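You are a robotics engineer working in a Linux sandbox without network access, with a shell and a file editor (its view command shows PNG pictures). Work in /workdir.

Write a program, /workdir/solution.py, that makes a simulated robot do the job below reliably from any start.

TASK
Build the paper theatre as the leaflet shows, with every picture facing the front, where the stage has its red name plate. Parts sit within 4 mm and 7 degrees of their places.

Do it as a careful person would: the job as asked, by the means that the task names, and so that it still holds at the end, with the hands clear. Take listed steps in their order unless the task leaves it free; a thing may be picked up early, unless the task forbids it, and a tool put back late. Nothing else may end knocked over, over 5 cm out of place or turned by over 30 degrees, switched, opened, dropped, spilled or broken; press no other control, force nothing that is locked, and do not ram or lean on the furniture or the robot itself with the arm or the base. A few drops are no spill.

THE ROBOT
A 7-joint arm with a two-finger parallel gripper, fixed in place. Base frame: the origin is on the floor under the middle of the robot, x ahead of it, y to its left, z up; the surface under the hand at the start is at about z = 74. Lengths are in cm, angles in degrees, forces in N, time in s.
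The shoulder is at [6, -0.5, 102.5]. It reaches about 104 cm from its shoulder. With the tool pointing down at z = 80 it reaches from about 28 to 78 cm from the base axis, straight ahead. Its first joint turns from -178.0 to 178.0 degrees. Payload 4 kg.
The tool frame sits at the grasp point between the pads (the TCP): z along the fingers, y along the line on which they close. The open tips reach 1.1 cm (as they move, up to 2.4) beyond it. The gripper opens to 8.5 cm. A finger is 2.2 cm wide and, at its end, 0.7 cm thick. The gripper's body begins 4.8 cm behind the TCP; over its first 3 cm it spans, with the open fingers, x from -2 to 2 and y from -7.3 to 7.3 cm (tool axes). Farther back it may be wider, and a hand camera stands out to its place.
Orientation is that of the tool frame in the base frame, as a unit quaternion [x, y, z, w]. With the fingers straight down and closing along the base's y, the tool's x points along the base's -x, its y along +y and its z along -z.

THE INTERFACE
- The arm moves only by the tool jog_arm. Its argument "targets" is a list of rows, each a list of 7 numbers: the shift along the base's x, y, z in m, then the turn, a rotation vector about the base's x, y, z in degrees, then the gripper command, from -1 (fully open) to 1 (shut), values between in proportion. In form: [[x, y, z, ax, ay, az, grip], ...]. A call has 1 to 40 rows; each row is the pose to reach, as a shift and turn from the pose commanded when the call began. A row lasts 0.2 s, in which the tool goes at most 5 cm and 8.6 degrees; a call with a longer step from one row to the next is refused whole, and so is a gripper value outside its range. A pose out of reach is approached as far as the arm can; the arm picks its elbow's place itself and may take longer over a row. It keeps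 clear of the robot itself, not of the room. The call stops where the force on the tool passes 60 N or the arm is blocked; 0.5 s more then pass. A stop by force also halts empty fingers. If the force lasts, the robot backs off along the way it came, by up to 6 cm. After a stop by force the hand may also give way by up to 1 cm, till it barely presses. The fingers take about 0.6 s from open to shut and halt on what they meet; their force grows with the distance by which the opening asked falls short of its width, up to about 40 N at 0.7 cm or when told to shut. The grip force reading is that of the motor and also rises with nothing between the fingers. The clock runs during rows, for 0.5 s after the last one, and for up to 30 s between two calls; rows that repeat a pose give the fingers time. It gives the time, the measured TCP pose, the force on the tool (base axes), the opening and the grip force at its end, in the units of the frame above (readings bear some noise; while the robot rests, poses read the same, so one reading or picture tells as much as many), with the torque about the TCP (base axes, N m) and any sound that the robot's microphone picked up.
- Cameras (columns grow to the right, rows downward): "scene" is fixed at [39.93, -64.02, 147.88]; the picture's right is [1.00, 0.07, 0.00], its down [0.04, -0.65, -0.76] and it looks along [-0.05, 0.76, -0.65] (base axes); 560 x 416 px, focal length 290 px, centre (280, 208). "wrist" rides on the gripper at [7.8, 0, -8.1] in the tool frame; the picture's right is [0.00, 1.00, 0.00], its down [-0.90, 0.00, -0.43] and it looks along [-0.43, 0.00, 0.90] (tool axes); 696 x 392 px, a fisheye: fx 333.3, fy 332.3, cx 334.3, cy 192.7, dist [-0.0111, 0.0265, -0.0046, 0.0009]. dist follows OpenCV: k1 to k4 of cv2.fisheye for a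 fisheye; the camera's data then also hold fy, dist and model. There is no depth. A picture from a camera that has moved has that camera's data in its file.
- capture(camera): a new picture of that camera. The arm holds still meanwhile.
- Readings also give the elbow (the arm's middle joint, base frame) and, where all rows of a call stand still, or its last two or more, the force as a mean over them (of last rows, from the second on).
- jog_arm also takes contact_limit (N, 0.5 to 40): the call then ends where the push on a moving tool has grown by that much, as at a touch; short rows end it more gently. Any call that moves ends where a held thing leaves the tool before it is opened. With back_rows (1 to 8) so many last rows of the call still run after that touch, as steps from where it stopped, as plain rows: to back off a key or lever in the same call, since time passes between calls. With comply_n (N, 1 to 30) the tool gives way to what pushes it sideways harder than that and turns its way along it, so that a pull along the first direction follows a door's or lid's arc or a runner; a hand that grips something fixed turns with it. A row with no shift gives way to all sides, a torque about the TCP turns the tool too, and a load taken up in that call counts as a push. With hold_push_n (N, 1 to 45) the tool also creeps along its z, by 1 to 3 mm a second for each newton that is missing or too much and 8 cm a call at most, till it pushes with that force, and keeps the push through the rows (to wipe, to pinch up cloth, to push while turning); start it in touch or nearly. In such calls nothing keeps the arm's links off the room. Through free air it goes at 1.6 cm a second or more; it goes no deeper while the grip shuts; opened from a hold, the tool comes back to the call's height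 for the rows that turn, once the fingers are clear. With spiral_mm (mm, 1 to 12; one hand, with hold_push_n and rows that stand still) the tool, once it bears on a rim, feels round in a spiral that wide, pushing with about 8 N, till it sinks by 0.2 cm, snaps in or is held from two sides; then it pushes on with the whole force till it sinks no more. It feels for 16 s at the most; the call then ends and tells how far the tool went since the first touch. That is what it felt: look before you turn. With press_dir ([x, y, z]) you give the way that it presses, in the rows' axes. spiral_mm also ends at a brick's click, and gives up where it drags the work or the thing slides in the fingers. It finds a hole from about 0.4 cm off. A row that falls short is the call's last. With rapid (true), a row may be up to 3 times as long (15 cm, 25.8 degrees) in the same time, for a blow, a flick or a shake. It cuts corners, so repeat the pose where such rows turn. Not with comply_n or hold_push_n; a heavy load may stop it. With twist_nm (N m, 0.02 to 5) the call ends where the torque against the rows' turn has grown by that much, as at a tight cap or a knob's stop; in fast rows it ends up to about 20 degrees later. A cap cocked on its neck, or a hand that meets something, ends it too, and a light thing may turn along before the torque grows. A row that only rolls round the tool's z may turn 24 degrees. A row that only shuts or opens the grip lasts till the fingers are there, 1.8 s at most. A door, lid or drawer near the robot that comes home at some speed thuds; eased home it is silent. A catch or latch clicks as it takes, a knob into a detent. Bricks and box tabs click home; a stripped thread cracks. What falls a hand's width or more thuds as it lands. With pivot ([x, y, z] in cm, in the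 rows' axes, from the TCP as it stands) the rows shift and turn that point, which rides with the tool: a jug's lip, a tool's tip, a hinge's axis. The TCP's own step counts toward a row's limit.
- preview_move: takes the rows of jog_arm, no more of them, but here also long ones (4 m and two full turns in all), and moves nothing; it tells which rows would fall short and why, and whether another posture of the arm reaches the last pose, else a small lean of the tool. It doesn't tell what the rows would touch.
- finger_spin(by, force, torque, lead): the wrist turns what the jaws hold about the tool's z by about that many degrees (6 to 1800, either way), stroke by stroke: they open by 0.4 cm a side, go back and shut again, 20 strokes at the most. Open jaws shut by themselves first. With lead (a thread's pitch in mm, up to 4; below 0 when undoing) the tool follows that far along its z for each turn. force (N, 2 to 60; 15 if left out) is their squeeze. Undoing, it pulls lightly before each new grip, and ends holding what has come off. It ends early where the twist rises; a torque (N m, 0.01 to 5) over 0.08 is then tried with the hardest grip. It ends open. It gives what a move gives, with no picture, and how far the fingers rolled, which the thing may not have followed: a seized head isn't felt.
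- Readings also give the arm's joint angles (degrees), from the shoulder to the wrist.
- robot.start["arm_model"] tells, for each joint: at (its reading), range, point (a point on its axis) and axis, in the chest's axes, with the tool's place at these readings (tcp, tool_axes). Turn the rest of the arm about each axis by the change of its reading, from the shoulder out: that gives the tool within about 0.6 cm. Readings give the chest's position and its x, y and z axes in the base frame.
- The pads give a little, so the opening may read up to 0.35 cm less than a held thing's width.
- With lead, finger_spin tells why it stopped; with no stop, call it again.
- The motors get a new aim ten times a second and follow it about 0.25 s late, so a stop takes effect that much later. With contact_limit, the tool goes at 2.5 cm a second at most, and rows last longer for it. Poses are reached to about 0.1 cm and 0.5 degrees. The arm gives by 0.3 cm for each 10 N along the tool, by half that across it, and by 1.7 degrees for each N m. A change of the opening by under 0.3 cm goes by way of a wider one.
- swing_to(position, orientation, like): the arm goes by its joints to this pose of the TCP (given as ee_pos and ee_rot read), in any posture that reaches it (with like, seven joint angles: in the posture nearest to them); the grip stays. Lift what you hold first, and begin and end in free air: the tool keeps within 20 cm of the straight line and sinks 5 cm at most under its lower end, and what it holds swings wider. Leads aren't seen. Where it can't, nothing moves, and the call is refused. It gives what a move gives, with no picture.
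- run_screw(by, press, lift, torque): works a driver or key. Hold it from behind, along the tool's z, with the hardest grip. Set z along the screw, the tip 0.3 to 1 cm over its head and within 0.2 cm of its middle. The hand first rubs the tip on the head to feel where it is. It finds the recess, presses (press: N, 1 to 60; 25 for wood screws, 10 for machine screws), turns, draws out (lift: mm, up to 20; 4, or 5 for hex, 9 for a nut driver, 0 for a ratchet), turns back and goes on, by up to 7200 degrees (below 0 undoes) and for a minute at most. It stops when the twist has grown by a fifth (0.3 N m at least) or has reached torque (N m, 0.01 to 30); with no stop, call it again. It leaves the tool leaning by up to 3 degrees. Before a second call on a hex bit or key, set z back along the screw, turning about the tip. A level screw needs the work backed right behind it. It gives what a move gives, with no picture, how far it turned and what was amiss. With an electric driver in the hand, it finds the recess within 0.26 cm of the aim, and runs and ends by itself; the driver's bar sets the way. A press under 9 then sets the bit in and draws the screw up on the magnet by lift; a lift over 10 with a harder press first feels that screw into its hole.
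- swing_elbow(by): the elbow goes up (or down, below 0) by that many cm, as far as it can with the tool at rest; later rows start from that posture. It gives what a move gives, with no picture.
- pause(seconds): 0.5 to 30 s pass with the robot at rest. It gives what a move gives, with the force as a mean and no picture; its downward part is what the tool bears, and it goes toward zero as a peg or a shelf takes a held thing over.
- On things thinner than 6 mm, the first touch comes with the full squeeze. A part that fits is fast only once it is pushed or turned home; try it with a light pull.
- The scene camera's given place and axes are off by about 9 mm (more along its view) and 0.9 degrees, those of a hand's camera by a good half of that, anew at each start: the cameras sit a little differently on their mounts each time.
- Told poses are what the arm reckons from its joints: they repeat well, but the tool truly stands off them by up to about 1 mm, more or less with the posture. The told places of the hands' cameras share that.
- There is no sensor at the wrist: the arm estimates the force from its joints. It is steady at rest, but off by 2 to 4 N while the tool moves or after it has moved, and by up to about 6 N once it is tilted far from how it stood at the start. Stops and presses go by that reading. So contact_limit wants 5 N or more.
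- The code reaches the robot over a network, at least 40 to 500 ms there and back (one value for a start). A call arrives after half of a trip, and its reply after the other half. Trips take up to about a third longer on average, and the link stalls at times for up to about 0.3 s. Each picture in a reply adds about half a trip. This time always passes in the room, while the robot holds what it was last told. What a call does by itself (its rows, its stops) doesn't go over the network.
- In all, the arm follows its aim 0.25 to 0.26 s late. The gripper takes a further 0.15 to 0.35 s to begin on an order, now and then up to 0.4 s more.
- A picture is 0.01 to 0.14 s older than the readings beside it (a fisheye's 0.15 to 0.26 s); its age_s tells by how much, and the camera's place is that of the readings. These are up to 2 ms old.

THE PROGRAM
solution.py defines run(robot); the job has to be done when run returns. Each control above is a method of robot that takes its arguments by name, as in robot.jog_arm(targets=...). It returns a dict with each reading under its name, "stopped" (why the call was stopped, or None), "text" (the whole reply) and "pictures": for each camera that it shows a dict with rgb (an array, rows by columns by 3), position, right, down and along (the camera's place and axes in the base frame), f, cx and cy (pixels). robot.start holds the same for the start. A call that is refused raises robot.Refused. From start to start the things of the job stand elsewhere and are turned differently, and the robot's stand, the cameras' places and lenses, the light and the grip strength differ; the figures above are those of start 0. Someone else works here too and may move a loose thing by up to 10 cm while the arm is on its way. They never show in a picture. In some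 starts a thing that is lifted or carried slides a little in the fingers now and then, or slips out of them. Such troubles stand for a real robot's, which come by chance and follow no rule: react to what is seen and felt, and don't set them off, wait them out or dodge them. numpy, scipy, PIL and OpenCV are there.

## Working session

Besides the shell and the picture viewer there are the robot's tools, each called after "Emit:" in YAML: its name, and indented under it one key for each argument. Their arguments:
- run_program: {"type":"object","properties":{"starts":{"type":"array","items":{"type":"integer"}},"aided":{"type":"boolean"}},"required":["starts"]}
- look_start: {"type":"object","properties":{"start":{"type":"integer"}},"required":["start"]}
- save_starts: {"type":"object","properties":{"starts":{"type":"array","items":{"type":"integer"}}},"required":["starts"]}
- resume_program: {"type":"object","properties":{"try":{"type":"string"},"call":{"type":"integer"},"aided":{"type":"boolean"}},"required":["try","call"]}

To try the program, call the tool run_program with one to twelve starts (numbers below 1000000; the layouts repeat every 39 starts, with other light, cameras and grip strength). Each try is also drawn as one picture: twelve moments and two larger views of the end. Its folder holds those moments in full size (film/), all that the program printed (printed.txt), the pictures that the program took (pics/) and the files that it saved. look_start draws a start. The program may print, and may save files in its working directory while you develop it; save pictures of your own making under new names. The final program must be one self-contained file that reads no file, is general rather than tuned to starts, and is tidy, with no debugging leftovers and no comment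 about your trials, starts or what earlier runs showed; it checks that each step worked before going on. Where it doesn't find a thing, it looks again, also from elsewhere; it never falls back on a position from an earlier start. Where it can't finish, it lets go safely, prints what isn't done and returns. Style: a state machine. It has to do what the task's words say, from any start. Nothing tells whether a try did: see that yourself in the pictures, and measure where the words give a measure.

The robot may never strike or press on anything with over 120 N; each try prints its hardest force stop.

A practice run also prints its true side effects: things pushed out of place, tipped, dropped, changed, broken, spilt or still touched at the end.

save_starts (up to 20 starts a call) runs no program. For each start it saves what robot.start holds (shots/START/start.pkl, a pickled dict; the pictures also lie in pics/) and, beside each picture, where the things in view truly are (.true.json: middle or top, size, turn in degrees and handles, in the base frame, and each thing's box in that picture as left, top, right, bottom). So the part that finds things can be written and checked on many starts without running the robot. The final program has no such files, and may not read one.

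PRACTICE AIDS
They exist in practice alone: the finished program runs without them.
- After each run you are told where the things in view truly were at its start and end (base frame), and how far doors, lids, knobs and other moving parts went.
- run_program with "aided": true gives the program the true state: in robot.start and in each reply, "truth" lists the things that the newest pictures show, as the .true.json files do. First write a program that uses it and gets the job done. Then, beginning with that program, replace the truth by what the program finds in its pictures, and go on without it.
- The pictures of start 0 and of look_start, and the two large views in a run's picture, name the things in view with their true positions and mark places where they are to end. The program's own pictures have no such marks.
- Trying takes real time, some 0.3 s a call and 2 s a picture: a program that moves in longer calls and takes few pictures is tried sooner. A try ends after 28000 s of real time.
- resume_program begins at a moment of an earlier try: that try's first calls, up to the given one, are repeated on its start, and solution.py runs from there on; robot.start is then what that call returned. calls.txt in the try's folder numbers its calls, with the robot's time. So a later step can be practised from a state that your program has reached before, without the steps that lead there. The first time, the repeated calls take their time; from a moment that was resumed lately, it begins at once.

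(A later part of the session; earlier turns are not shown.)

```bash
cd /workdir && cat src/g_job.py | head -330
```

```text
# ------------------------------------------------------------------ the job


class Unfinished(Exception):
    """The job cannot go on."""


class Moved(Exception):
    """A thing is not where it was seen before."""


def camera_pose(eye, yaw, lean=(0, 0)):
    """The tool's pose that puts the wrist camera at this place."""
    T = tool_pose((0, 0, 0), yaw, lean)
    return pose(np.asarray(eye) - at(T, told_mount()[:3, 3])) @ T


def round_shoulder(radius, angle, z):
    return np.append(SHOULDER[:2] + radius * heading(angle), z)


def middle_of(thing):
    return at(thing.pose @ thing.solids[0].place, thing.solids[0].corners).mean(0)[:2]


SURVEYS = [[camera_pose(round_shoulder(36, angle, 126), angle - 25) for angle in (62, 36, 10, -18)],
           [camera_pose(round_shoulder(33, angle, 114), angle - 15) for angle in (-35, -10, 15, 40, 65)],
           [camera_pose(round_shoulder(46, angle, 126), angle - 180, 25 * heading(angle)) for angle in (62, 36, 10, -18)]]
SEARCH_GRID = [round_shoulder(radius, angle, 0)[:2] for radius in (45, 63) for angle in range(-40, 61, 20)]

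# Where to aim at one try after another: along a slot and across it.
CARD_AIMS = [(0, 0), (0, 0), (0, 0.15), (0, -0.15), (0.45, 0), (-0.45, 0), (0.9, 0), (-0.9, 0), (0, 0.32), (0, -0.32),
             (1.35, 0), (-1.35, 0), (0.45, 0.15), (-0.45, 0.15), (0.45, -0.15), (-0.45, -0.15), (0, 0.5), (0, -0.5)]
CREST_AIMS = [(0, 0), (0, 0), (0, 0.12), (0, -0.12), (0.3, 0), (-0.3, 0), (0, 0), (0, 0.25), (0, -0.25)]
BEAM_AIMS = [(0, 0), (0, 0.22), (0, -0.22), (0, 0.22), (0, -0.22), (0.15, 0.45), (-0.15, -0.45), (0, 0)]

# A card's way into a slot's mouth: across it, and over its rim.
WIGGLE = [(0, 0.1), (0, -0.03), (0.11, -0.1), (-0.11, -0.2), (0.11, -0.3), (0, -0.42)]


class Job:
    """The state machine.  Each state is a method that does its step, checks it and returns the next state."""

    def __init__(self, robot):
        self.arm, self.world = Arm(robot), World()
        for card in self.world.cards:
            card.grasps = face_grasps(card)
        first, second = self.world.beams
        first.grasps = second.grasps = beam_grasps(first)
        self.views, self.tries = [], Counter()
        self.lost = {}
        self.calibrated = self.goal_seen = False
        self.transfer = self.held = self.gripped = self.origin = self.failure = None
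        self.misses = 0

    # ---------------------------------------------------------- getting about

    def count(self, what, limit):
        """Counts a try and gives how many came before it.  Too many end the job."""
        self.tries[what] += 1
        if self.tries[what] > limit:
            raise Unfinished(f"could not {what}")
        return self.tries[what] - 1

    def safe_height(self, T):
        """The TCP's height at which the hand, turned like this, and its load pass over everything."""
        world, tops = self.world, [TABLE_Z + 14.0]
        for solid, place in world.solids(but=[world.leaflet, self.held]):
            tops.append(at(place, solid.corners)[:, 2].max())
        points = hand_cloud(2.0)[0]
        if self.held:
            points = np.concatenate([points, at(self.held.local, self.held.solids[0].corners)])
        return max(tops) + 2.5 + T[2, 3] - at(T, points)[:, 2].min()

    def overhead(self, T):
        """The way from a pose straight up to the safe height."""
        line = plumb_line(T, self.safe_height(T)) or [within_reach(T, 0.5)]
        return plumb_line(T, self.safe_height(line[-1])) or line

    def travel(self, T):
        """Climbs, and crosses over to above this pose."""
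        climb, end = self.overhead(self.arm.pose), self.overhead(T)[-1]
        self.arm.move(*climb, climb[-1], end)
        self.arm.lift_elbow()

    def descend(self, T):
        line = [P for P in plumb_line(T, self.arm.pose[2, 3] - 1.0)[::-1] if P[2, 3] > T[2, 3] + 1.0]
        self.arm.move(*line, within_reach(T))

    def withdraw(self):
        """Takes the hand up and back toward the robot."""
        here = self.arm.pose
        home = turned_like(here, round_shoulder(42, bearing(here), max(here[2, 3], 96)))
        self.travel(home)
        self.arm.move(raised(home, max(112 - home[2, 3], 0)))

    def look_round(self, place):
        """Pictures of a place from all sides.  They also set right the stage and the boards near it."""
        arm, world, views = self.arm, self.world, []
        obstacles, yaws = Obstacles(world, self.held), bearing(tool_pose((*place, 97), 0)) - np.arange(30, 360, 60)
        for yaw in yaws if arm.reading["joint angles"][6] > 0 else yaws[::-1]:
            T = self.overhead(camera_pose((*(place - 13 * heading(yaw)), TABLE_Z + 32), yaw))[-1]
            while obstacles.clearance(within_reach(T, 0.6), FULL_OPENING) < 0.55:
                T = raised(T, 2.0)
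            if not views:
                self.travel(T)
                if not self.held:
                    arm.set_fingers(FULL_OPENING)
            arm.move(within_reach(T, 0.6))
            views.append(arm.look())
        for slab in world.slabs:
            if np.linalg.norm(middle_of(slab) - place) < 30:
                found = refit(world, slab, views, 1.0)
                if convincing(found):
                    slab.put(found.pose)
        return views

    def locate(self, slab, view, focus):
        """Corrects the pose of the stage or a board by a picture, and tells whether that showed it."""
        for shift in (0, 2.5):
            found = refit(self.world, slab, [view], shift, focus)
            if convincing(found):
                slab.put(found.pose)
                return True
        return False

    # ---------------------------------------------------------- getting to know the table

    def survey(self):
        attempt = self.count("find all the parts", 2 * len(SURVEYS))
        first, *others = SURVEYS[attempt % len(SURVEYS)]
        self.withdraw()
        self.arm.set_fingers(0)
        self.arm.swing(first)
        self.arm.move(first)
        self.views = [self.arm.look()] + self.views[:4 * bool(attempt % len(SURVEYS))]
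        for T in others:
            self.arm.move(T)
            self.views.insert(0, self.arm.look())
        return self.find_parts if self.calibrated else self.calibrate_camera

    def calibrate_camera(self):
        arm, world, stage, close = self.arm, self.world, self.world.stage, []
        found = find_slab(world, stage, self.views, calibrated=False)
        if found.match < 0.55:
            return self.survey
        stage.put(found.pose)
        (x, y), edges, solids = stage.pose[:2, 3], world.edges(stage), world.hiders(stage)
        angle = bearing(tool_pose((x, y, 90), 0))
        self.travel(tool_pose((x, y, 93), angle - 45))
        for z, opening, yaws in ((93, FULL_OPENING, (-45, -135, -225, -315)), (84, 1.0, (-315, -225, -135, -45))):
            arm.set_fingers(opening)
            for yaw in yaws:
                arm.move(within_reach(tool_pose((x, y, z), angle + yaw), 0.6))
                close.append(arm.look())
                if len(close) == 4 and all(fit_alone(edges, stage.pose, view, solids).match < 0.55 for view in close[2:]):
                    return self.survey
        found = calibrate(arm.mount, edges, stage.pose, close + self.views, solids)
        if found.match < 0.62:
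            arm.mount[:] = told_mount()
            return self.survey
        stage.put(found.pose)
        self.views += close[:4]
        self.calibrated = True
        return self.find_parts

    def find_parts(self):
        world, views = self.world, self.views
        for slab in world.slabs:
            found = Fit(None) if slab.pose is None else refit(world, slab, nearest(views, slab.pose[:3, 3], 3), 2.0)
            if not convincing(found):
                found = find_slab(world, slab, views)
            if found.match < 0.48:
                return self.survey
            slab.put(raised(found.pose, TABLE_Z - found.pose[2, 3]))
        world.leaflet.put(find_leaflet(world, views).pose)
        for beam in world.beams:
            if beam.pose is None:
                found = find_beam(world, beam, views)
                if found.match < 0.4:
                    return self.survey
                beam.put(found.pose)
        return self.choose

    # ---------------------------------------------------------- picking up

    def choose(self):
        if self.failure:
            return self.finish
        if self.lost:
            return self.search
        if all(part.carrier is self.world.stage for part in self.world.parts):
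            return self.inspect
        self.transfer = next_transfer(self.world)
        if self.transfer:
            return self.approach
        self.count("find room for the hand at the next part", 2)
        for part in self.world.parts:
            if part.carrier in (None, self.world.table):
                self.lose(part)
        return self.search if self.lost else self.survey

    def sight(self, thing, views):
        """Corrects the pose of the thing to be picked up by the latest pictures."""
        world = self.world
        if thing in world.beams:
            found = refit_beam(world, thing, views)
            if not convincing(found, 0.4):
                raise Moved(thing)
            thing.put(found.pose, thing.carrier)
        elif thing.carrier is world.table:
            found = refit_stray(world, thing, views, (0.3, 0.1, 0.3, 0.5, 3.0, 0.5))
            if convincing(found, 0.6):
                thing.put(found.pose, thing.carrier)
        elif not self.locate(thing.carrier, views[-1], thing.local[:3, 3]):
            raise Moved(thing.carrier)

    def approach(self):
        thing, grasp, arm = self.transfer.thing, self.transfer.grasp, self.arm
        self.count(f"pick up the {thing.name}", 16)
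        planned = thing.pose
        self.travel(planned @ grasp.entry)
        arm.set_fingers(self.transfer.pick_opening)
        views = [arm.look()]
        self.sight(thing, views)
        if displacement(thing, thing.pose, planned) > 1.0:
            return self.choose
        T = thing.pose @ grasp.entry
        if thing.carrier is self.world.table:
            self.descend(backed_off(thing, T, self.transfer.pick_opening))
        else:
            self.descend(raised(T, top_of(thing) + 1.0 - at(T, (0, 0, 2.4))[2]))
        self.sight(thing, views + [arm.look()])
        return self.grip

    def grip(self):
        thing, grasp, arm = self.transfer.thing, self.transfer.grasp, self.arm
        T, tips = thing.pose @ grasp.entry, (0, 0, 2.0)
        back = arm.pose[:3, 3] - T[:3, 3] if thing.carrier is self.world.table else (0, 0, arm.pose[2, 3] - T[2, 3])
        way = [arm.followable(within_reach(pose(part * np.array(back)) @ T), tips) for part in (0.85, 0.4, 0)]
        if grasp.on_rim:
            least, most = self.pinch_rims(way), grasp.width + 1.0
        elif arm.feel(*way):
            arm.set_fingers(0)
            least, most = 0.45 * grasp.width, grasp.width + 0.35
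        else:
            raise Blocked()
        if not least < arm.width < most:
            arm.set_fingers(max(self.transfer.pick_opening, arm.width + 0.8))
            self.distrust_grasp()
            raise Moved(thing)
        self.gripped = pose((inv(arm.pose) @ T)[:3, 3] * (1, 0, 1)) @ inv(grasp.tool)
        self.origin, self.held, self.misses = (thing.carrier, thing.local, arm.pose), thing, 0
        thing.carrier, thing.local, arm.least_width = arm, self.gripped, least
        return self.lift

    def pinch_rims(self, way):
        """Finds the ground by touch and shuts the fingers gently along it.  Gives the least width that shows a hold."""
        arm, width, T = self.arm, self.transfer.grasp.width, way[-1]
        arm.feel(*way, raised(T, -0.8), limit=7.0, step=0.25)
        if arm.pose[2, 3] > T[2, 3] + 0.3:
            raise Blocked()
        growth = (tip_reach(width) - tip_reach(arm.width)) * -T[2, 2]
        arm.move(raised(arm.pose, max(growth - 0.04, T[2, 3] - 0.3 - arm.pose[2, 3], 0)))
        arm.set_fingers(width + 0.35, width + 0.35)
        for opening in (width - 0.45, width - 0.77, width - 1.09):
            arm.set_fingers(*[opening] * 3)
            if arm.width > opening + 0.15:
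                break
        return opening + 0.08

    def distrust_grasp(self):
        """Has a loose card taken in another way next time."""
        thing, failed = self.transfer.thing, self.transfer.grasp
        for grasp in thing.grasps if failed.on_rim or thing.carrier is self.world.table else ():
            if np.linalg.norm((grasp.tool - failed.tool)[:3, 3]) < 0.7:
                grasp.cost += 2.5

    def lift(self):
        arm, (carrier, place, _) = self.arm, self.origin
        arm.move(within_reach(raised(arm.pose, 2.0)), step=0.5)
        view = arm.look()
        if carrier in self.world.slabs and self.held in self.world.cards:
            found = refit(self.world, carrier, [view], focus=place[:3, 3])
            if found.match < 0.35 or found.pose[2, 3] > TABLE_Z + 0.6:
                return self.lower_back
        if not self.check_hold(view) and self.count(f"see how the {self.held.name} is held", 8) % 2 == 0:
            return self.lower_back
        return self.carry if self.hold_suits() else self.lower_back

    def check_hold(self, view):
        """Corrects how the held thing sits in the hand, where the camera can see that.  Tells whether all is well."""
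        thing = self.held
        if thing in self.world.beams:
            found = refit_held_beam(self.world, thing, view)
        elif self.transfer.grasp.on_rim:
            found = refit_held_card(self.world, thing, view, self.gripped)
        else:
            return True
        if found.match > 0.45:
            thing.local = inv(view.tool) @ found.pose
        return found.match > 0.3

    def hold_suits(self):
        """Whether the hand has room at the goal, with the thing held as it is."""
        transfer, tool = self.transfer, inv(self.held.local)
        change = inv(transfer.grasp.tool) @ tool
        if np.linalg.norm(change[:3, 3]) < 0.8 and np.linalg.norm(turn_of(change)) < 8:
            return True
        obstacles = Obstacles(self.world, self.held)
        cost, opening = berth(transfer.goal.pose @ tool, transfer.grasp.width, RELEASE_SLACKS, obstacles)
        transfer.release_opening = opening or transfer.release_opening
        return np.isfinite(cost)

    # ---------------------------------------------------------- setting down

    def target(self):
        """Where the held thing is to go, in its carrier's frame, as things stand and after the misses so far."""
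        world, goal, local = self.world, self.transfer.goal, self.transfer.goal.local
        if self.held is world.crest and goal.final:
            left, right = sorted((at(beam.local, (BEAM_SLOT, 0, 0)) for beam in world.beams), key=lambda slot: slot[0])
            between = flat(*(left + right)[:2] / 2, 0, np.degrees(np.arctan2(*(right - left)[1::-1])))
            local = between @ pose(-local[:3, 3] * (1, 1, 0)) @ local
        return pose((*self.aims()[self.misses], 0)) @ local

    def aims(self):
        return BEAM_AIMS if self.held in self.world.beams else CREST_AIMS if self.held is self.world.crest else CARD_AIMS
```

```bash
cd /workdir && cat src/g_job.py | tail -n +331
```

```text
    def tool_at(self, local, height=0.0):
        """The tool's pose that has the held thing this high over a pose in its carrier's frame."""
        T = raised(self.transfer.goal.carrier.pose @ local @ inv(self.held.local), height)
        return self.arm.followable(within_reach(T), self.held.local[:3, 3])

    def look_at_goal(self):
        goal, view = self.transfer.goal, self.arm.look()
        self.check_hold(view)
        self.goal_seen = goal.carrier is self.world.table or self.locate(goal.carrier, view, goal.local[:3, 3])
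        if goal.final:
            follow_beams(self.world, view)
        return view

    def carry(self):
        goal = self.transfer.goal
        self.travel(goal.pose @ inv(self.held.local))
        view = self.look_at_goal()
        if goal.depth and not self.goal_seen and (self.misses or in_sight(self.world, goal.carrier, view) > 0.15):
            if self.count(f"see where the {self.held.name} goes", 12) % 2 == 0:
                raise Moved(goal.carrier)
        if not self.hold_suits():
            return self.put_back
        self.descend(self.tool_at(self.target(), goal.depth + 3.0))
        return self.align

    def align(self):
        depth = self.transfer.goal.depth
        for gap in (0.8, 0.35) if depth else (0.8,):
            self.look_at_goal()
            if not self.arm.feel(self.tool_at(self.target(), depth + gap)):
                return self.note_miss if depth else self.release
        self.look_at_goal()
        return self.insert if depth else self.set_down

    def set_down(self):
        self.arm.feel(self.tool_at(self.target(), -0.4), limit=6.0, step=0.25)
        return self.release

    def insert(self):
        arm, thing, goal, target = self.arm, self.held, self.transfer.goal, self.target()
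        beam, corners = thing in self.world.beams, thing.solids[0].corners
        way = [self.tool_at(pose((0, across, 0)) @ target, goal.depth + height) for across, height in WIGGLE if not beam]
        arm.feel(*way, self.tool_at(target, -0.1), limit=7.0 if self.transfer.grasp.on_rim else 11.0, step=0.25)
        if beam:
            self.check_hold(arm.look())
        gaps = (at(thing.pose, corners) - at(goal.carrier.pose @ target, corners))[:, 2]
        if gaps.mean() > max(goal.depth - 0.6, 0.35) or beam and gaps.max() > 0.65:
            return self.gather if beam else self.note_miss
        if goal.final and (beam or thing is self.world.crest):
            arm.feel(self.tool_at(goal.local, max(gaps.mean(), 0) + 0.1), step=0.15)
        return self.release

    def gather(self):
        """The beam rests on a card that leans.  It drags the cards' tops toward where it aims next."""
        (_, now), (_, ahead) = BEAM_AIMS[self.misses], BEAM_AIMS[(self.misses + 1) % len(BEAM_AIMS)]
        way = (ahead + 0.25 * np.sign(ahead) - now) * self.world.stage.pose[:3, 1]
        self.arm.feel(pose(way) @ self.arm.pose, step=0.2)
        return self.note_miss

    def note_miss(self):
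        arm, transfer = self.arm, self.transfer
        arm.move(within_reach(raised(arm.pose, 2.2)), step=0.7)
        self.misses += 1
        if self.misses == len(self.aims()):
            return self.put_back
        if not self.goal_seen:
            return self.carry
        unseen = self.held in self.world.cards and not transfer.grasp.on_rim
        return self.gauge if unseen and self.misses % 5 == 1 else self.align

    def gauge(self):
        """Touches down beside the slot, to learn how far the card has slid in the fingers."""
        arm, card, goal = self.arm, self.held, self.transfer.goal
        beside, surface = pose((0, -0.55, 0)) @ self.target(), goal.pose[2, 3] + goal.depth
        arm.feel(self.tool_at(beside, card.pose[2, 3] - goal.pose[2, 3]))
        if not arm.feel(self.tool_at(beside, goal.depth - 1.0), limit=7.0, step=0.25):
            card.put(raised(card.pose, surface - card.pose[2, 3]), arm)
        arm.move(self.tool_at(beside, goal.depth + 1.5), step=0.7)
        return self.align

    def let_go(self, opening, carrier, local):
        """Opens the fingers in two steps, so that the thing stays as it stands, and lifts them clear of it."""
        arm, thing = self.arm, self.held
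        self.held, arm.least_width = None, 0.0
        loose = max(arm.width, self.transfer.grasp.width) + 0.35
        thing.carrier, thing.local = carrier, local
        arm.set_fingers(loose, loose, loose, max(opening, loose + 0.35))
        if self.transfer.grasp.on_rim:
            arm.move(within_reach(backed_off(thing, arm.pose, arm.width)), step=1.0)
        arm.move(*plumb_line(arm.pose, max(top_of(thing) + 4.5, arm.pose[2, 3] + 1.0)), step=2.0)

    def release(self):
        world, transfer, thing = self.world, self.transfer, self.held
        self.let_go(transfer.release_opening, transfer.goal.carrier, transfer.goal.local)
        if self.origin[0] is world.table or thing in world.cards and not transfer.goal.final:
            return self.lose(thing)
        return self.verify if transfer.goal.final else self.choose

    def verify(self):
        arm, world, stage, thing = self.arm, self.world, self.world.stage, self.transfer.thing
        near_side = np.sign(at(inv(stage.pose), SHOULDER)[:2] - thing.local[:2, 3])
        aside = near_side * ((5, 0) if thing in world.beams else (0, 8))
        for place in (thing.local[:2, 3] + aside, thing.local[:2, 3] - aside):
            self.travel(turned_like(arm.pose, at(stage.pose, (*place, 16))))
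            view = arm.look()
            self.locate(stage, view, (*place, 8))
            found = refit_seated(world, thing, [view])
            if found.count > 12 and found.match > 0.55:
                thing.put(found.pose, stage)
                follow_beams(world, view)
                return self.choose
        return self.lose(thing)

    # ---------------------------------------------------------- mishaps

    def lose(self, thing, places=()):
        """Has a thing searched for: at these places or where it should be, and then all over the table."""
        places = list(places) or [middle_of(thing)]
        self.lost[thing] = places + sorted(SEARCH_GRID, key=lambda place: np.linalg.norm(place - places[0]))
        return self.search

    def search(self):
        world, (thing, places) = self.world, next(iter(self.lost.items()))
        if not places:
            raise Unfinished(f"could not find the {thing.name}")
        self.count(f"keep track of the {thing.name}", 40)
        place = places.pop(0)
        found = find_again(world, thing, self.look_round(place), place)
        if found.match < 0.5:
            return self.search
        if thing in world.slabs:
            thing.put(found.pose)
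        else:
            settle(world, thing, found.pose)
        if np.linalg.norm(middle_of(thing) - place) > 9:
            places.insert(0, middle_of(thing))
            return self.search
        del self.lost[thing]
        return self.carry if self.held else self.choose

    def note_slip(self):
        """The thing has fallen somewhere on the way from where it was taken."""
        thing, self.held = self.held, None
        here, origin = self.arm.pose[:2, 3], self.origin[2][:2, 3]
        length = np.linalg.norm(origin - here)
        self.distrust_grasp()
        thing.put(None)
        self.lost.clear()
        places = [here + unit(origin - here) * min(back, length) for back in np.arange(4, length + 18, 18)]
        return self.lose(thing, places + [self.transfer.goal.pose[:2, 3]])

    def retreat(self):
        """After a touch where none was expected, the hand goes up and the step is begun anew."""
        arm = self.arm
        self.count("move freely", 10)
        if not self.held and arm.width < 1.0:
            arm.set_fingers(1.2)
        arm.move(within_reach(raised(arm.pose, 2.0)), step=1.0)
        if self.lost:
            return self.search
        if self.held:
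            return self.carry
        if not self.transfer:
            return self.survey
        thing = self.transfer.thing
        self.distrust_grasp()
        return self.lose(thing.board if thing in self.world.cards and thing.carrier is thing.board else thing)

    def put_back(self):
        """Takes the held thing back to where it was picked up."""
        self.travel(self.origin[2])
        self.descend(raised(self.origin[2], 4.0))
        return self.lower_back

    def lower_back(self):
        thing, (carrier, local, tool) = self.held, self.origin
        self.arm.feel(tool, limit=8.0, step=0.35)
        self.let_go(self.transfer.pick_opening, carrier, local)
        self.lose(thing)
        return self.choose

    # ---------------------------------------------------------- the end

    def inspect(self):
        """A last look from all round, at the parts that only rest on others.  One that is off is set anew."""
        world = self.world
        self.count("keep the roof on", 3)
        views = self.look_round(middle_of(world.stage))
        for part in (*world.beams, world.crest):
            found = find_again(world, part, views, middle_of(part))
            if found.match < 0.5:
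                self.lose(part, [middle_of(world.stage)])
            else:
                settle(world, part, found.pose)
        return self.finish if all(part.carrier is world.stage for part in world.parts) and not self.lost else self.choose

    def give_up(self):
        """Puts back what is held or, failing that, lets go of it where it touches something."""
        arm = self.arm
        self.lost.clear()
        self.tries["give up"] += 1
        if self.held and self.tries["give up"] == 1:
            return self.put_back
        if self.held:
            self.held.put(None)
            self.held, arm.least_width = None, 0.0
            arm.feel(raised(arm.pose, TABLE_Z + 2.4 - arm.pose[2, 3]), limit=6.0)
            arm.set_fingers(arm.width + 1.5)
        return self.finish

    def finish(self):
        world = self.world
        try:
            self.withdraw()
        except (Blocked, self.arm.robot.Refused):
            print("The hand could not be taken clear.")
        left = [part.name for part in world.parts if part.carrier is not world.stage]
        if self.failure:
            print(f"Stopped: {self.failure}. Not in place: {', '.join(left) or 'nothing that is known'}.")
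        else:
            print("The theatre is built.")

    def work(self, state):
        while state:
            try:
                state = state()
            except Slipped:
                state = self.note_slip
            except Moved as moved:
                state = self.lose(*moved.args)
            except (Blocked, self.arm.robot.Refused):
                state = self.retreat
            except Unfinished as reason:
                self.failure = self.failure or reason
                state = self.give_up


def run(robot):
    job = Job(robot)
    job.work(job.survey)
```

```bash
cd /workdir && cat src/f_plan.py src/f_stray.py
```

```text
# ------------------------------------------------------------------ planning


def skin(blocks, step):
    """Points on the faces of these blocks."""
    points = []
    for ranges in blocks:
        low, high = np.array(ranges).T
        grid = np.stack(np.meshgrid(*(np.linspace(a, b, int((b - a) / step) + 2) for a, b in ranges)), -1).reshape(-1, 3)
        points.append(grid[((grid == low) | (grid == high)).any(1)])
    return np.concatenate(points)


BODY = skin([PALM, *WRIST_BLOCKS], 1.4)
TIGHTEST = -0.14


@cache
def hand_cloud(opening):
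    """Points on the hand, and the room that each of them needs."""
    blocks = finger_blocks(opening)
    tips = skin([block for block in blocks if block[2][1] > 0], 0.6)
    rest = np.concatenate([skin([block for block in blocks if block[2][1] <= 0], 1.2), BODY])
    return np.concatenate([tips, rest]), np.repeat([0.12, 0.6], [len(tips), len(rest)])


class Obstacles:
    """The table and the things on it, but for one; also these cards to come, in their seats."""

    def __init__(self, world, but, to_come=()):
        placed = world.solids(but=[but]) + [(card.solids[0], world.stage.pose @ card.seat) for card in to_come]
        self.solids = [(solid, inv(T)) for solid, T in placed]
        corners = np.array([at(T, solid.corners) for solid, T in placed])
        self.low, self.high = corners.min(1) - 1.2, corners.max(1) + 1.2

    def clearance(self, T, opening):
        """The room, up to 0.6 cm, that the hand has to spare at this pose and on its way up from it."""
        cloud, room = hand_cloud(round(opening, 1))
        points = at(T, cloud)
        least = min((points[:, 2] - TABLE_Z - room).min(), 0.6)
        for i in np.flatnonzero(((points.min(0) < self.high) & (points.max(0) > self.low)).all(1)):
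            solid, back = self.solids[i]
            near = np.flatnonzero(points[:, 2] < self.high[i, 2])
            near = near[((points[near, :2] > self.low[i, :2]) & (points[near, :2] < self.high[i, :2])).all(1)]
            if len(near) and least > TIGHTEST:
                swept = points[near] + np.array([[(0, 0, 0)], [(0, 0, 3)]])
                least = min(least, (solid.distance(at(back, swept)) - room[near]).min())
        return least


SLACKS = ((2.0, 0.0), (1.2, 0.3), (0.7, 1.0), (0.5, 2.0))
RELEASE_SLACKS = ((1.2, 0.0), (0.7, 0.5))
CARD_LEANS = (0, -1.5, 1.5)


class Grasp:
    """A way to hold a thing: the tool's pose in the thing's frame, and the width between the pads.
    A skewed grasp comes in at a lean, and the pads turn the thing to themselves as they shut."""

    def __init__(self, tool, width, cost, skew=0, on_rim=False):
        self.tool, self.width, self.cost, self.on_rim = tool, width, cost, on_rim
        self.entry = pose(turn=(skew, 0, 0)) @ tool
        self.slacks = SLACKS[:1] if abs(skew) > 5 else SLACKS[:3] if on_rim else SLACKS


PAD = np.array([(x, 0, -z) for x in np.linspace(-0.99, 0.99, 10) for z in np.arange(0.1, 3.6, 0.2)])


def pinch(solid, frame, width, tip, pitch, side):
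    """The tool in the x-z plane of `frame`, with the finger tips at `tip` there; also the pads' area on the solid."""
    tips = frame @ pose((tip[0], 0, tip[1]), (0, pitch, 0)) @ pose(turn=(0, 0, side)) @ DOWN
    area = 0.044 * (solid.distance(at(inv(solid.place) @ tips, PAD)) < 0).sum()
    return tips @ pose((0, 0, -tip_reach(width))), area


def face_grasps(card, turns=(0,), skews=CARD_LEANS):
    """Grasps on a card's faces, round the edge that is uppermost when it is turned so in its plane; the best first."""
    solid, grasps = card.solids[0], []
    for turn in turns:
        frame = pose(turn=(0, turn, 0))
        corners, centre = at(inv(frame), solid.corners), at(inv(frame), card.spots.mean(0))
        low, high = corners.min(0), corners.max(0)
        heights = np.arange(high[2], low[2], -0.05)
        span = max((high[0] - low[0]) / 2 - 1.4, 0.5)
        for x in (low[0] + high[0]) / 2 + np.linspace(-span, span, 2 * int(np.ceil(span)) + 1):
            top = heights[(solid.distance(at(frame, [(x, 0, z) for z in heights])) < 0).argmax()]
            for pitch, depth, side in product((0, -15, 15, -30, 30, -45, 45), (3.2, 2.5, 1.8, 4.0, 5.0), (0, 180)):
                tip = np.array((x, top)) - depth * heading(90 - pitch)
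                tool, area = pinch(solid, frame, CARD_THICKNESS, tip, pitch, side)
                if area > 2.2 and solid.distance(at(tool, BODY)).min() > 1.0:
                    cost = max(4.6 - area, 0) + 0.3 * abs(x - centre[0]) + abs(pitch) / 15 + 0.4 * abs(depth - 3.2)
                    grasps += [Grasp(tool, CARD_THICKNESS, cost + min(abs(skew), 1.5 + abs(skew) / 10), skew) for skew in skews]
    return sorted(grasps, key=lambda grasp: grasp.cost)


def beam_grasps(beam):
    """Grasps from each of a beam's four long sides, the best first."""
    solid, grasps = beam.solids[0], []
    for roll in (0, 90, 180, 270):
        narrow = roll % 180 == 0
        width, height = BEAM_SIZE[1:] if narrow else BEAM_SIZE[:0:-1]
        frame = pose(turn=(roll, 0, 0))
        for x, pitch, gap, side in product((-6.4, -5.4, -4.0, -2.6, -1.6, 0, 1.5, 4.0, 5.4, 6.4),
                                           (0, -15, 15, -30, 30, -45, 45),
                                           (0.2, 0.6, 1.2) if narrow else (0.2, 0.85), (0, 180)):
            tip = (x, gap - height / 2 + 1.1 * abs(np.sin(np.radians(pitch))))
            tool, area = pinch(solid, frame, width, tip, pitch, side)
            cost = max(3.2 - area, 0) + 0.2 * abs(x + 1.0) + abs(pitch) / 15
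            if area > 0.6:
                grasps += [Grasp(tool, width, cost + abs(skew) / 5, skew)
                           for skew in ((0, -12, 12, -24, 24) if narrow and gap > 1 else (0,))]
    return sorted(grasps, key=lambda grasp: grasp.cost)


STEEPNESS = 0.6


def downward(T):
    return T[2, 2] < -STEEPNESS


def berth(T, width, slacks, obstacles):
    """The cost of having the tool at this pose, and the opening that suits it."""
    effort = max(strain(T), strain(raised(T, 2.0))) if downward(T) else np.inf
    best = (np.inf, 0)
    for slack, cost in slacks if np.isfinite(effort) else ():
        if cost < best[0]:
            room = obstacles.clearance(T, width + slack)
            if room > TIGHTEST and effort > 0:
                room = min(room, *(obstacles.clearance(P, width + slack) for P in plumb_line(T, T[2, 3] + 12)))
            if room > TIGHTEST:
                best = min(best, (cost + 12 * max(0.5 - room, 0) ** 2, width + slack))
    return effort + best[0], best[1]


def backed_off(thing, T, width):
    """The tool drawn back along its fingers till their tips are clear of the thing."""
    between = skin([((-1.1, 1.1), (-width / 2, width / 2), (-2.0, 2.4))], 0.4)
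    while thing.solids[0].distance(at(inv(thing.pose) @ T, between)).min() < 0.9:
        T = T @ pose((0, 0, -0.25))
    return T


class Goal:
    """A pose for a thing in the frame of a carrier, how far it sinks into a slot there, and what it costs."""

    def __init__(self, carrier, local, depth=0.0, cost=0.0, final=False):
        self.carrier, self.local, self.depth, self.cost, self.final = carrier, local, depth, cost, final
        self.berths = {}

    @property
    def pose(self):
        return self.carrier.pose @ self.local

    def berth(self, grasp, obstacles):
        if grasp not in self.berths:
            self.berths[grasp] = berth(self.pose @ grasp.tool, grasp.width, RELEASE_SLACKS, obstacles)
        return self.berths[grasp]


class Transfer:
    """One pick and place."""

    def __init__(self, thing, grasp, goal, openings, cost):
        self.thing, self.grasp, self.goal, self.cost = thing, grasp, goal, cost
        self.pick_opening, self.release_opening = openings


def best_transfer(world, thing, goals, start=None, limit=60.0):
    """The easiest way to bring a thing, from its pose or from another, to one of the goals, if there is one."""
    if not goals:
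        return None
    obstacles, best = Obstacles(world, thing), None
    start, goals = thing.pose if start is None else start, sorted(goals, key=lambda goal: goal.cost)
    pointing = np.array([(grasp.entry[:3, 2], grasp.tool[:3, 2]) for grasp in thing.grasps])
    suited = pointing[:, 1] @ np.array([goal.pose[2, :3] for goal in goals]).T < -STEEPNESS
    for i in np.flatnonzero((pointing[:, 0] @ start[2, :3] < -STEEPNESS) & suited.any(1)):
        grasp, ends = thing.grasps[i], [goals[k] for k in np.flatnonzero(suited[i])]
        if grasp.cost + ends[0].cost >= limit:
            continue
        pick, pick_opening = berth(start @ grasp.entry, grasp.width, grasp.slacks, obstacles)
        for goal in ends:
            if grasp.cost + pick + goal.cost < limit:
                place, release_opening = goal.berth(grasp, obstacles)
                if grasp.cost + pick + goal.cost + place < limit:
                    limit = grasp.cost + pick + goal.cost + place
                    best = Transfer(thing, grasp, goal, (pick_opening, release_opening), limit)
    return best


def card_seats(world, card):
    return [Goal(world.stage, card.seat @ pose(turn=(lean, 0, 0)), card.seat_depth, abs(lean), True) for lean in CARD_LEANS]


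def beam_seat(side):
    return flat(side * BEAM_X, BEAM_Y, BEAM_Z, 90)


def posture(T):
    return "upright" if T[2, 2] > 0.8 else "on end" if abs(T[2, 0]) > 0.8 else "fallen"


def onward_cost(beam, T, obstacles):
    """How hard it would be to take a beam from this pose in a way that brings it nearer to its seat."""
    best, fallen = 30.0, posture(T) == "fallen"
    for grasp in beam.grasps:
        detour = 0 if (abs(grasp.tool[0, 2]) > 0.6 if fallen else downward(grasp.tool)) else 8.0
        if grasp.cost + detour < best and (fallen or not detour):
            best = min(best, grasp.cost + detour + berth(T @ grasp.entry, grasp.width, grasp.slacks, obstacles)[0])
    return best


UPRIGHT = [np.eye(4)]
ON_END = [pose(turn=(0, 90, 0)), pose(turn=(0, -90, 0))]


def free_spots(world, beam, turns):
    """Goals for a beam, turned in one of these ways, on the boards where they have the most room."""
    obstacles, spots = Obstacles(world, beam, [card for card in world.cards[:-1] if card.carrier is not world.stage]), []
    solids = [(solid, back) for solid, back in obstacles.solids if solid.high[2] != BOARD_SIZE[2]]
    axis = np.array([(x, 0, 0) for x in np.linspace(-7, 7, 15)])
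    for board, turn, yaw in product(world.boards.values(), turns, (0, 90, 180, 270)):
        R = pose(turn=(0, 0, yaw)) @ turn
        half = np.abs(R[:3, :3]) @ BEAM_SIZE / 2
        spans = np.array(BOARD_SIZE[:2]) / 2 - half[:2] - 1.2
        places = np.array(list(product(*(np.linspace(-span, span, int(span / 0.4) + 1) for span in spans),
                                       [BOARD_SIZE[2] + half[2]])))
        points = at(board.pose, places[:, None] + at(R, axis))
        room = np.min([solid.distance(at(back, points)).min(1) for solid, back in solids], axis=0)
        for _ in range(3):
            best = room.argmax()
            if room[best] > 2.0:
                spot = Goal(board, pose(places[best]) @ R)
                spot.cost = onward_cost(beam, spot.pose, obstacles) + 4.0 / min(room[best], 6.0)
                spots.append(spot)
            room[np.linalg.norm(places - places[best], axis=1) < 6] = 0
    return [spot for spot in spots if spot.cost < 15]


def beam_aside(world, beam, may_stand):
    """The next step toward having a beam upright on a free spot.  A fallen one gets there by way of its end."""
    if posture(beam.pose) != "fallen":
        return best_transfer(world, beam, free_spots(world, beam, UPRIGHT))
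    rolled = pose(turn=(90 * round(np.degrees(np.arctan2(*beam.pose[2, 1:3])) / 90), 0, 0))
    return (may_stand and best_transfer(world, beam, free_spots(world, beam, ON_END))
            or best_transfer(world, beam, free_spots(world, beam, [rolled])))


def beam_onward(world, beam, seats):
    """The next step toward having a beam in one of these seats."""
    direct = None
    if posture(beam.pose) == "upright":
        direct = best_transfer(world, beam, [Goal(world.stage, seat, NOTCH_DEPTH, final=True) for seat in seats])
    if direct and (direct.cost < 4.5 or beam.carrier is not None):
        return direct
    return beam_aside(world, beam, True) or direct


def hemmed_in(world, beam, card):
    """Whether a beam lies on the stage, or would be much harder to take once this card stands there."""
    if (np.abs((inv(world.stage.pose) @ beam.pose)[:2, 3]) < np.array(STAGE_SIZE[:2]) / 2).all():
        return True
    now, later = (onward_cost(beam, beam.pose, Obstacles(world, beam, to_come)) for to_come in ([], [card]))
    return later > max(now + 1.5, 4.5)


# ------------------------------------------------------------------ planning for a card that has fallen

REGRIP = 6.0


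def runs(row):
    """The start and end of each stretch of True in a row."""
    return np.flatnonzero(np.diff(row, prepend=False, append=False)).reshape(-1, 2)


def rim_grasps(card):
    """Grasps across a card, from rim to rim, with the finger tips level with its far face or beyond it.
    The pads' corners get a better bite on a thin rim than their ends do."""
    solid, grasps, cell = card.solids[0], [], 0.05
    ticks = np.arange(-14, 14, cell)
    grid = np.stack(np.meshgrid(ticks, ticks, [0], indexing="ij"), -1)[:, :, 0]
    for face, turn, pitch, beyond in product(card.faces, (0, 90), (0, -28, 28, -40, 40, -50, 50), (0, 0.5, 1.1)):
        frame = face @ pose(turn=(0, 0, turn))
        material, centre = solid.inplane(at(frame, grid)) < 0, at(inv(frame), card.spots.mean(0))
        height = 1.1 * abs(np.sin(np.radians(pitch))) - CARD_THICKNESS - beyond
        on_pad = at(inv(pose((0, 0, height), (0, pitch, 0))), grid[:, 0] * (1, 0, 0) - (0, 0, 0.05))
        touching = np.flatnonzero((np.abs(on_pad[:, 0]) < 1.1) & (on_pad[:, 2] > 0))
        half, middle = len(touching) // 2, ticks[touching].mean()
        for row in range(40, len(ticks) - 40, 8):
            before, here, after = (runs(material[i - half:i + half + 1].any(0)) for i in (row - 5, row, row + 5))
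            if not len(before) == len(here) == len(after) or (here[1:, 0] - here[:-1, 1] < 2.5 / cell).any():
                continue
            for ends, slant in zip(ticks[here], cell * np.maximum(abs(before - here), abs(after - here)).max(1)):
                width = ends[1] - ends[0]
                if 1.5 < width < 7.0 and slant < 0.11:
                    cost = (1.5 + 20 * slant + 0.3 / (half * cell + 0.1) + (0 if beyond else max(40 - abs(pitch), 0) / 3)
                            + max(width - 5.0, 0) + 0.1 * np.hypot(ticks[row] - centre[0], ends.mean() - centre[1]))
                    centred = frame @ pose((0, ends.mean(), 0))
                    tools = [pinch(solid, centred, width, (ticks[row] - middle, height), pitch, side)[0] for side in (0, 180)]
                    grasps += [Grasp(tool, width, cost, on_rim=True) for tool in tools
                               if solid.distance(at(tool, BODY[::5])).min() > 1.0]
    return grasps


@cache
def stray_grasps(card):
    grasps = face_grasps(card, (0, 90, 180, 270), (*CARD_LEANS, -12, 12, -24, 24)) + rim_grasps(card)
    return sorted(grasps, key=lambda grasp: grasp.cost)


def stands(world, card, turns):
    """Goals with a card, turned so in its plane, in an empty slot.  The stage's slots have wider mouths."""
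    obstacles, goals = world.solids(but=[card]), []
    for (slot, carrier, owner), turn, facing in product(world.slots(), turns, (0, 180)):
        R = pose(turn=(0, 0, facing)) @ pose(turn=(0, turn, 0))
        outline = at(R, card.outline[:, 0])
        sunk = outline[:, 2] < outline[:, 2].min() + slot.depth - 0.05
        left, right = outline[sunk, 0].min(), outline[sunk, 0].max()
        if owner is card and not turn:
            local = (card.seat if carrier is world.stage else card.rack) @ R
        elif (owner is card or owner.carrier is not carrier) and right - left < slot.length - (0.3 if turn else 0):
            local = slot.floor @ pose((-(left + right) / 2, 0, -outline[:, 2].min())) @ R
        else:
            continue
        above = at(carrier.pose @ local, card.outline[outline[:, 2] > outline[:, 2].min() + slot.depth + 0.7, 0])
        if all(solid.distance(at(inv(T), above)).min() > 0.6 for solid, T in obstacles):
            goals.append(Goal(carrier, local, slot.depth, (0.0 if carrier is world.stage else 3.0) + (2.0 if turn else 0.0)))
    return goals


def flat_spots(world, card):
    """Goals with a card lying flat on the stage, a board or empty holders, far from all that stands."""
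    cell, low = 0.25, Plan.LOW
    size = tuple(((Plan.HIGH - low) / cell).astype(int)[::-1])
    ground, free = np.zeros(size, np.float32), np.ones(size, np.uint8)
    for thing in world.things:
        for solid, T in thing.placed_solids() if thing is not card and thing.pose is not None else ():
            corners = at(T, solid.corners)
            hull = cv2.convexHull(((corners[:, :2] - low) / cell).astype(np.int32))
            cv2.fillConvexPoly(*((ground, hull, corners[:, 2].max()) if thing in world.slabs else (free, hull, 0)))
    room, bumps = cv2.distanceTransform(free, cv2.DIST_L2, 5) * cell, cv2.dilate(ground, np.ones((5, 5), np.uint8))
    places = low + cell * np.argwhere(ground[::4, ::4].T) * 4
    ways, goals = np.array([heading(angle) for angle in range(0, 360, 45)]), []
    for yaw in range(0, 360, 30):
        R = pose(turn=(0, 0, yaw)) @ pose(turn=(-90 * np.sign(-card.pose[2, 1] or 1), 0, 0)) @ pose(-card.spots.mean(0))
        spots = at(R, card.spots[::1 + len(card.spots) // 150])[:, :2]
        column, row = ((places[:, None] + spots - low) / cell).astype(int).clip(0, np.array(size[::-1]) - 1).T
        top = bumps[row, column].max(0)
        borne = ground[row, column] > top - 0.05
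        steady = np.where(borne[..., None], (spots @ ways.T)[:, None], 0).max(0).min(1) > 0.8
        space = np.minimum(room[row, column].min(0), 9.0) * steady + 0.01 * borne.mean(0)
        for _ in range(3):
            best = space.argmax()
            if space[best] > 1.5:
                goals.append(Goal(world.table, pose((*places[best], top[best] + CARD_THICKNESS / 2)) @ R, cost=1.0))
            space[np.linalg.norm(places - places[best], axis=1) < 7] = 0
    return goals


def stray_onward(world, card):
    """The next step toward having a fallen card in its seat: there at once, or to where it can be taken better."""
    card.grasps, goals = stray_grasps(card), card_seats(world, card)
    middle = np.mean([slab.pose[:3, 3] for slab in world.slabs], 0)
    outlying = lambda stop: max(np.linalg.norm(stop.pose[:3, 3] - middle) - 15, 0) / 8
    for regrips, stops in enumerate((stands(world, card, (0,)), stands(world, card, (90, -90)), flat_spots(world, card))):
        best = best_transfer(world, card, goals)
        if best and best.cost < (regrips + 2) * REGRIP:
            return best
        onward = [best_transfer(world, card, goals, stop.pose, 40.0) for stop in stops]
        goals += [Goal(stop.carrier, raised(stop.local, drop), stop.depth, stop.cost + outlying(stop) + REGRIP + rest.cost + drop)
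                  for stop, rest in zip(stops, onward) if rest for drop in ((0, 0.5) if stop.depth else (0, 0.5, 1.1))]
    return best_transfer(world, card, goals)


def card_onward(world, card):
    if card.carrier is not card.board:
        return stray_onward(world, card)
    return best_transfer(world, card, card_seats(world, card))


# ------------------------------------------------------------------ the order of the steps


def next_transfer(world):
    """The next pick and place in the leaflet's order, or one that clears the way for it."""
    card, *later = [card for card in world.cards[:-1] if card.carrier is not world.stage] or [world.crest]
    loose = [beam for beam in world.beams if beam.carrier is not world.stage]
    if card is world.crest and loose and card.pose[2, 3] > TABLE_Z + WING_TOP:
        return best_transfer(world, card, [Goal(card.board, card.rack, HOLDER_HEIGHT)])
    if card is world.crest and loose:
        taken = [np.sign(beam.local[0, 3]) for beam in world.beams if beam not in loose]
        seats = [beam_seat(side) for side in (-1, 1) if side not in taken]
        loose.sort(key=lambda beam: beam.carrier is None)
        return next(filter(None, (beam_onward(world, beam, seats) for beam in loose)), None)
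    untouched = sorted((beam for beam in loose if beam.carrier is None),
                       key=lambda beam: np.linalg.norm((beam.pose - card.pose)[:2, 3]))
    early = (beam_aside(world, beam, False) for beam in untouched if hemmed_in(world, beam, card))
    in_the_way = (beam_aside(world, beam, False) for beam in untouched)
    out_of_turn = (card_onward(world, other) for other in later)
    return next(filter(None, early), None) or card_onward(world, card) or next(filter(None, chain(in_the_way, out_of_turn)), None)
```

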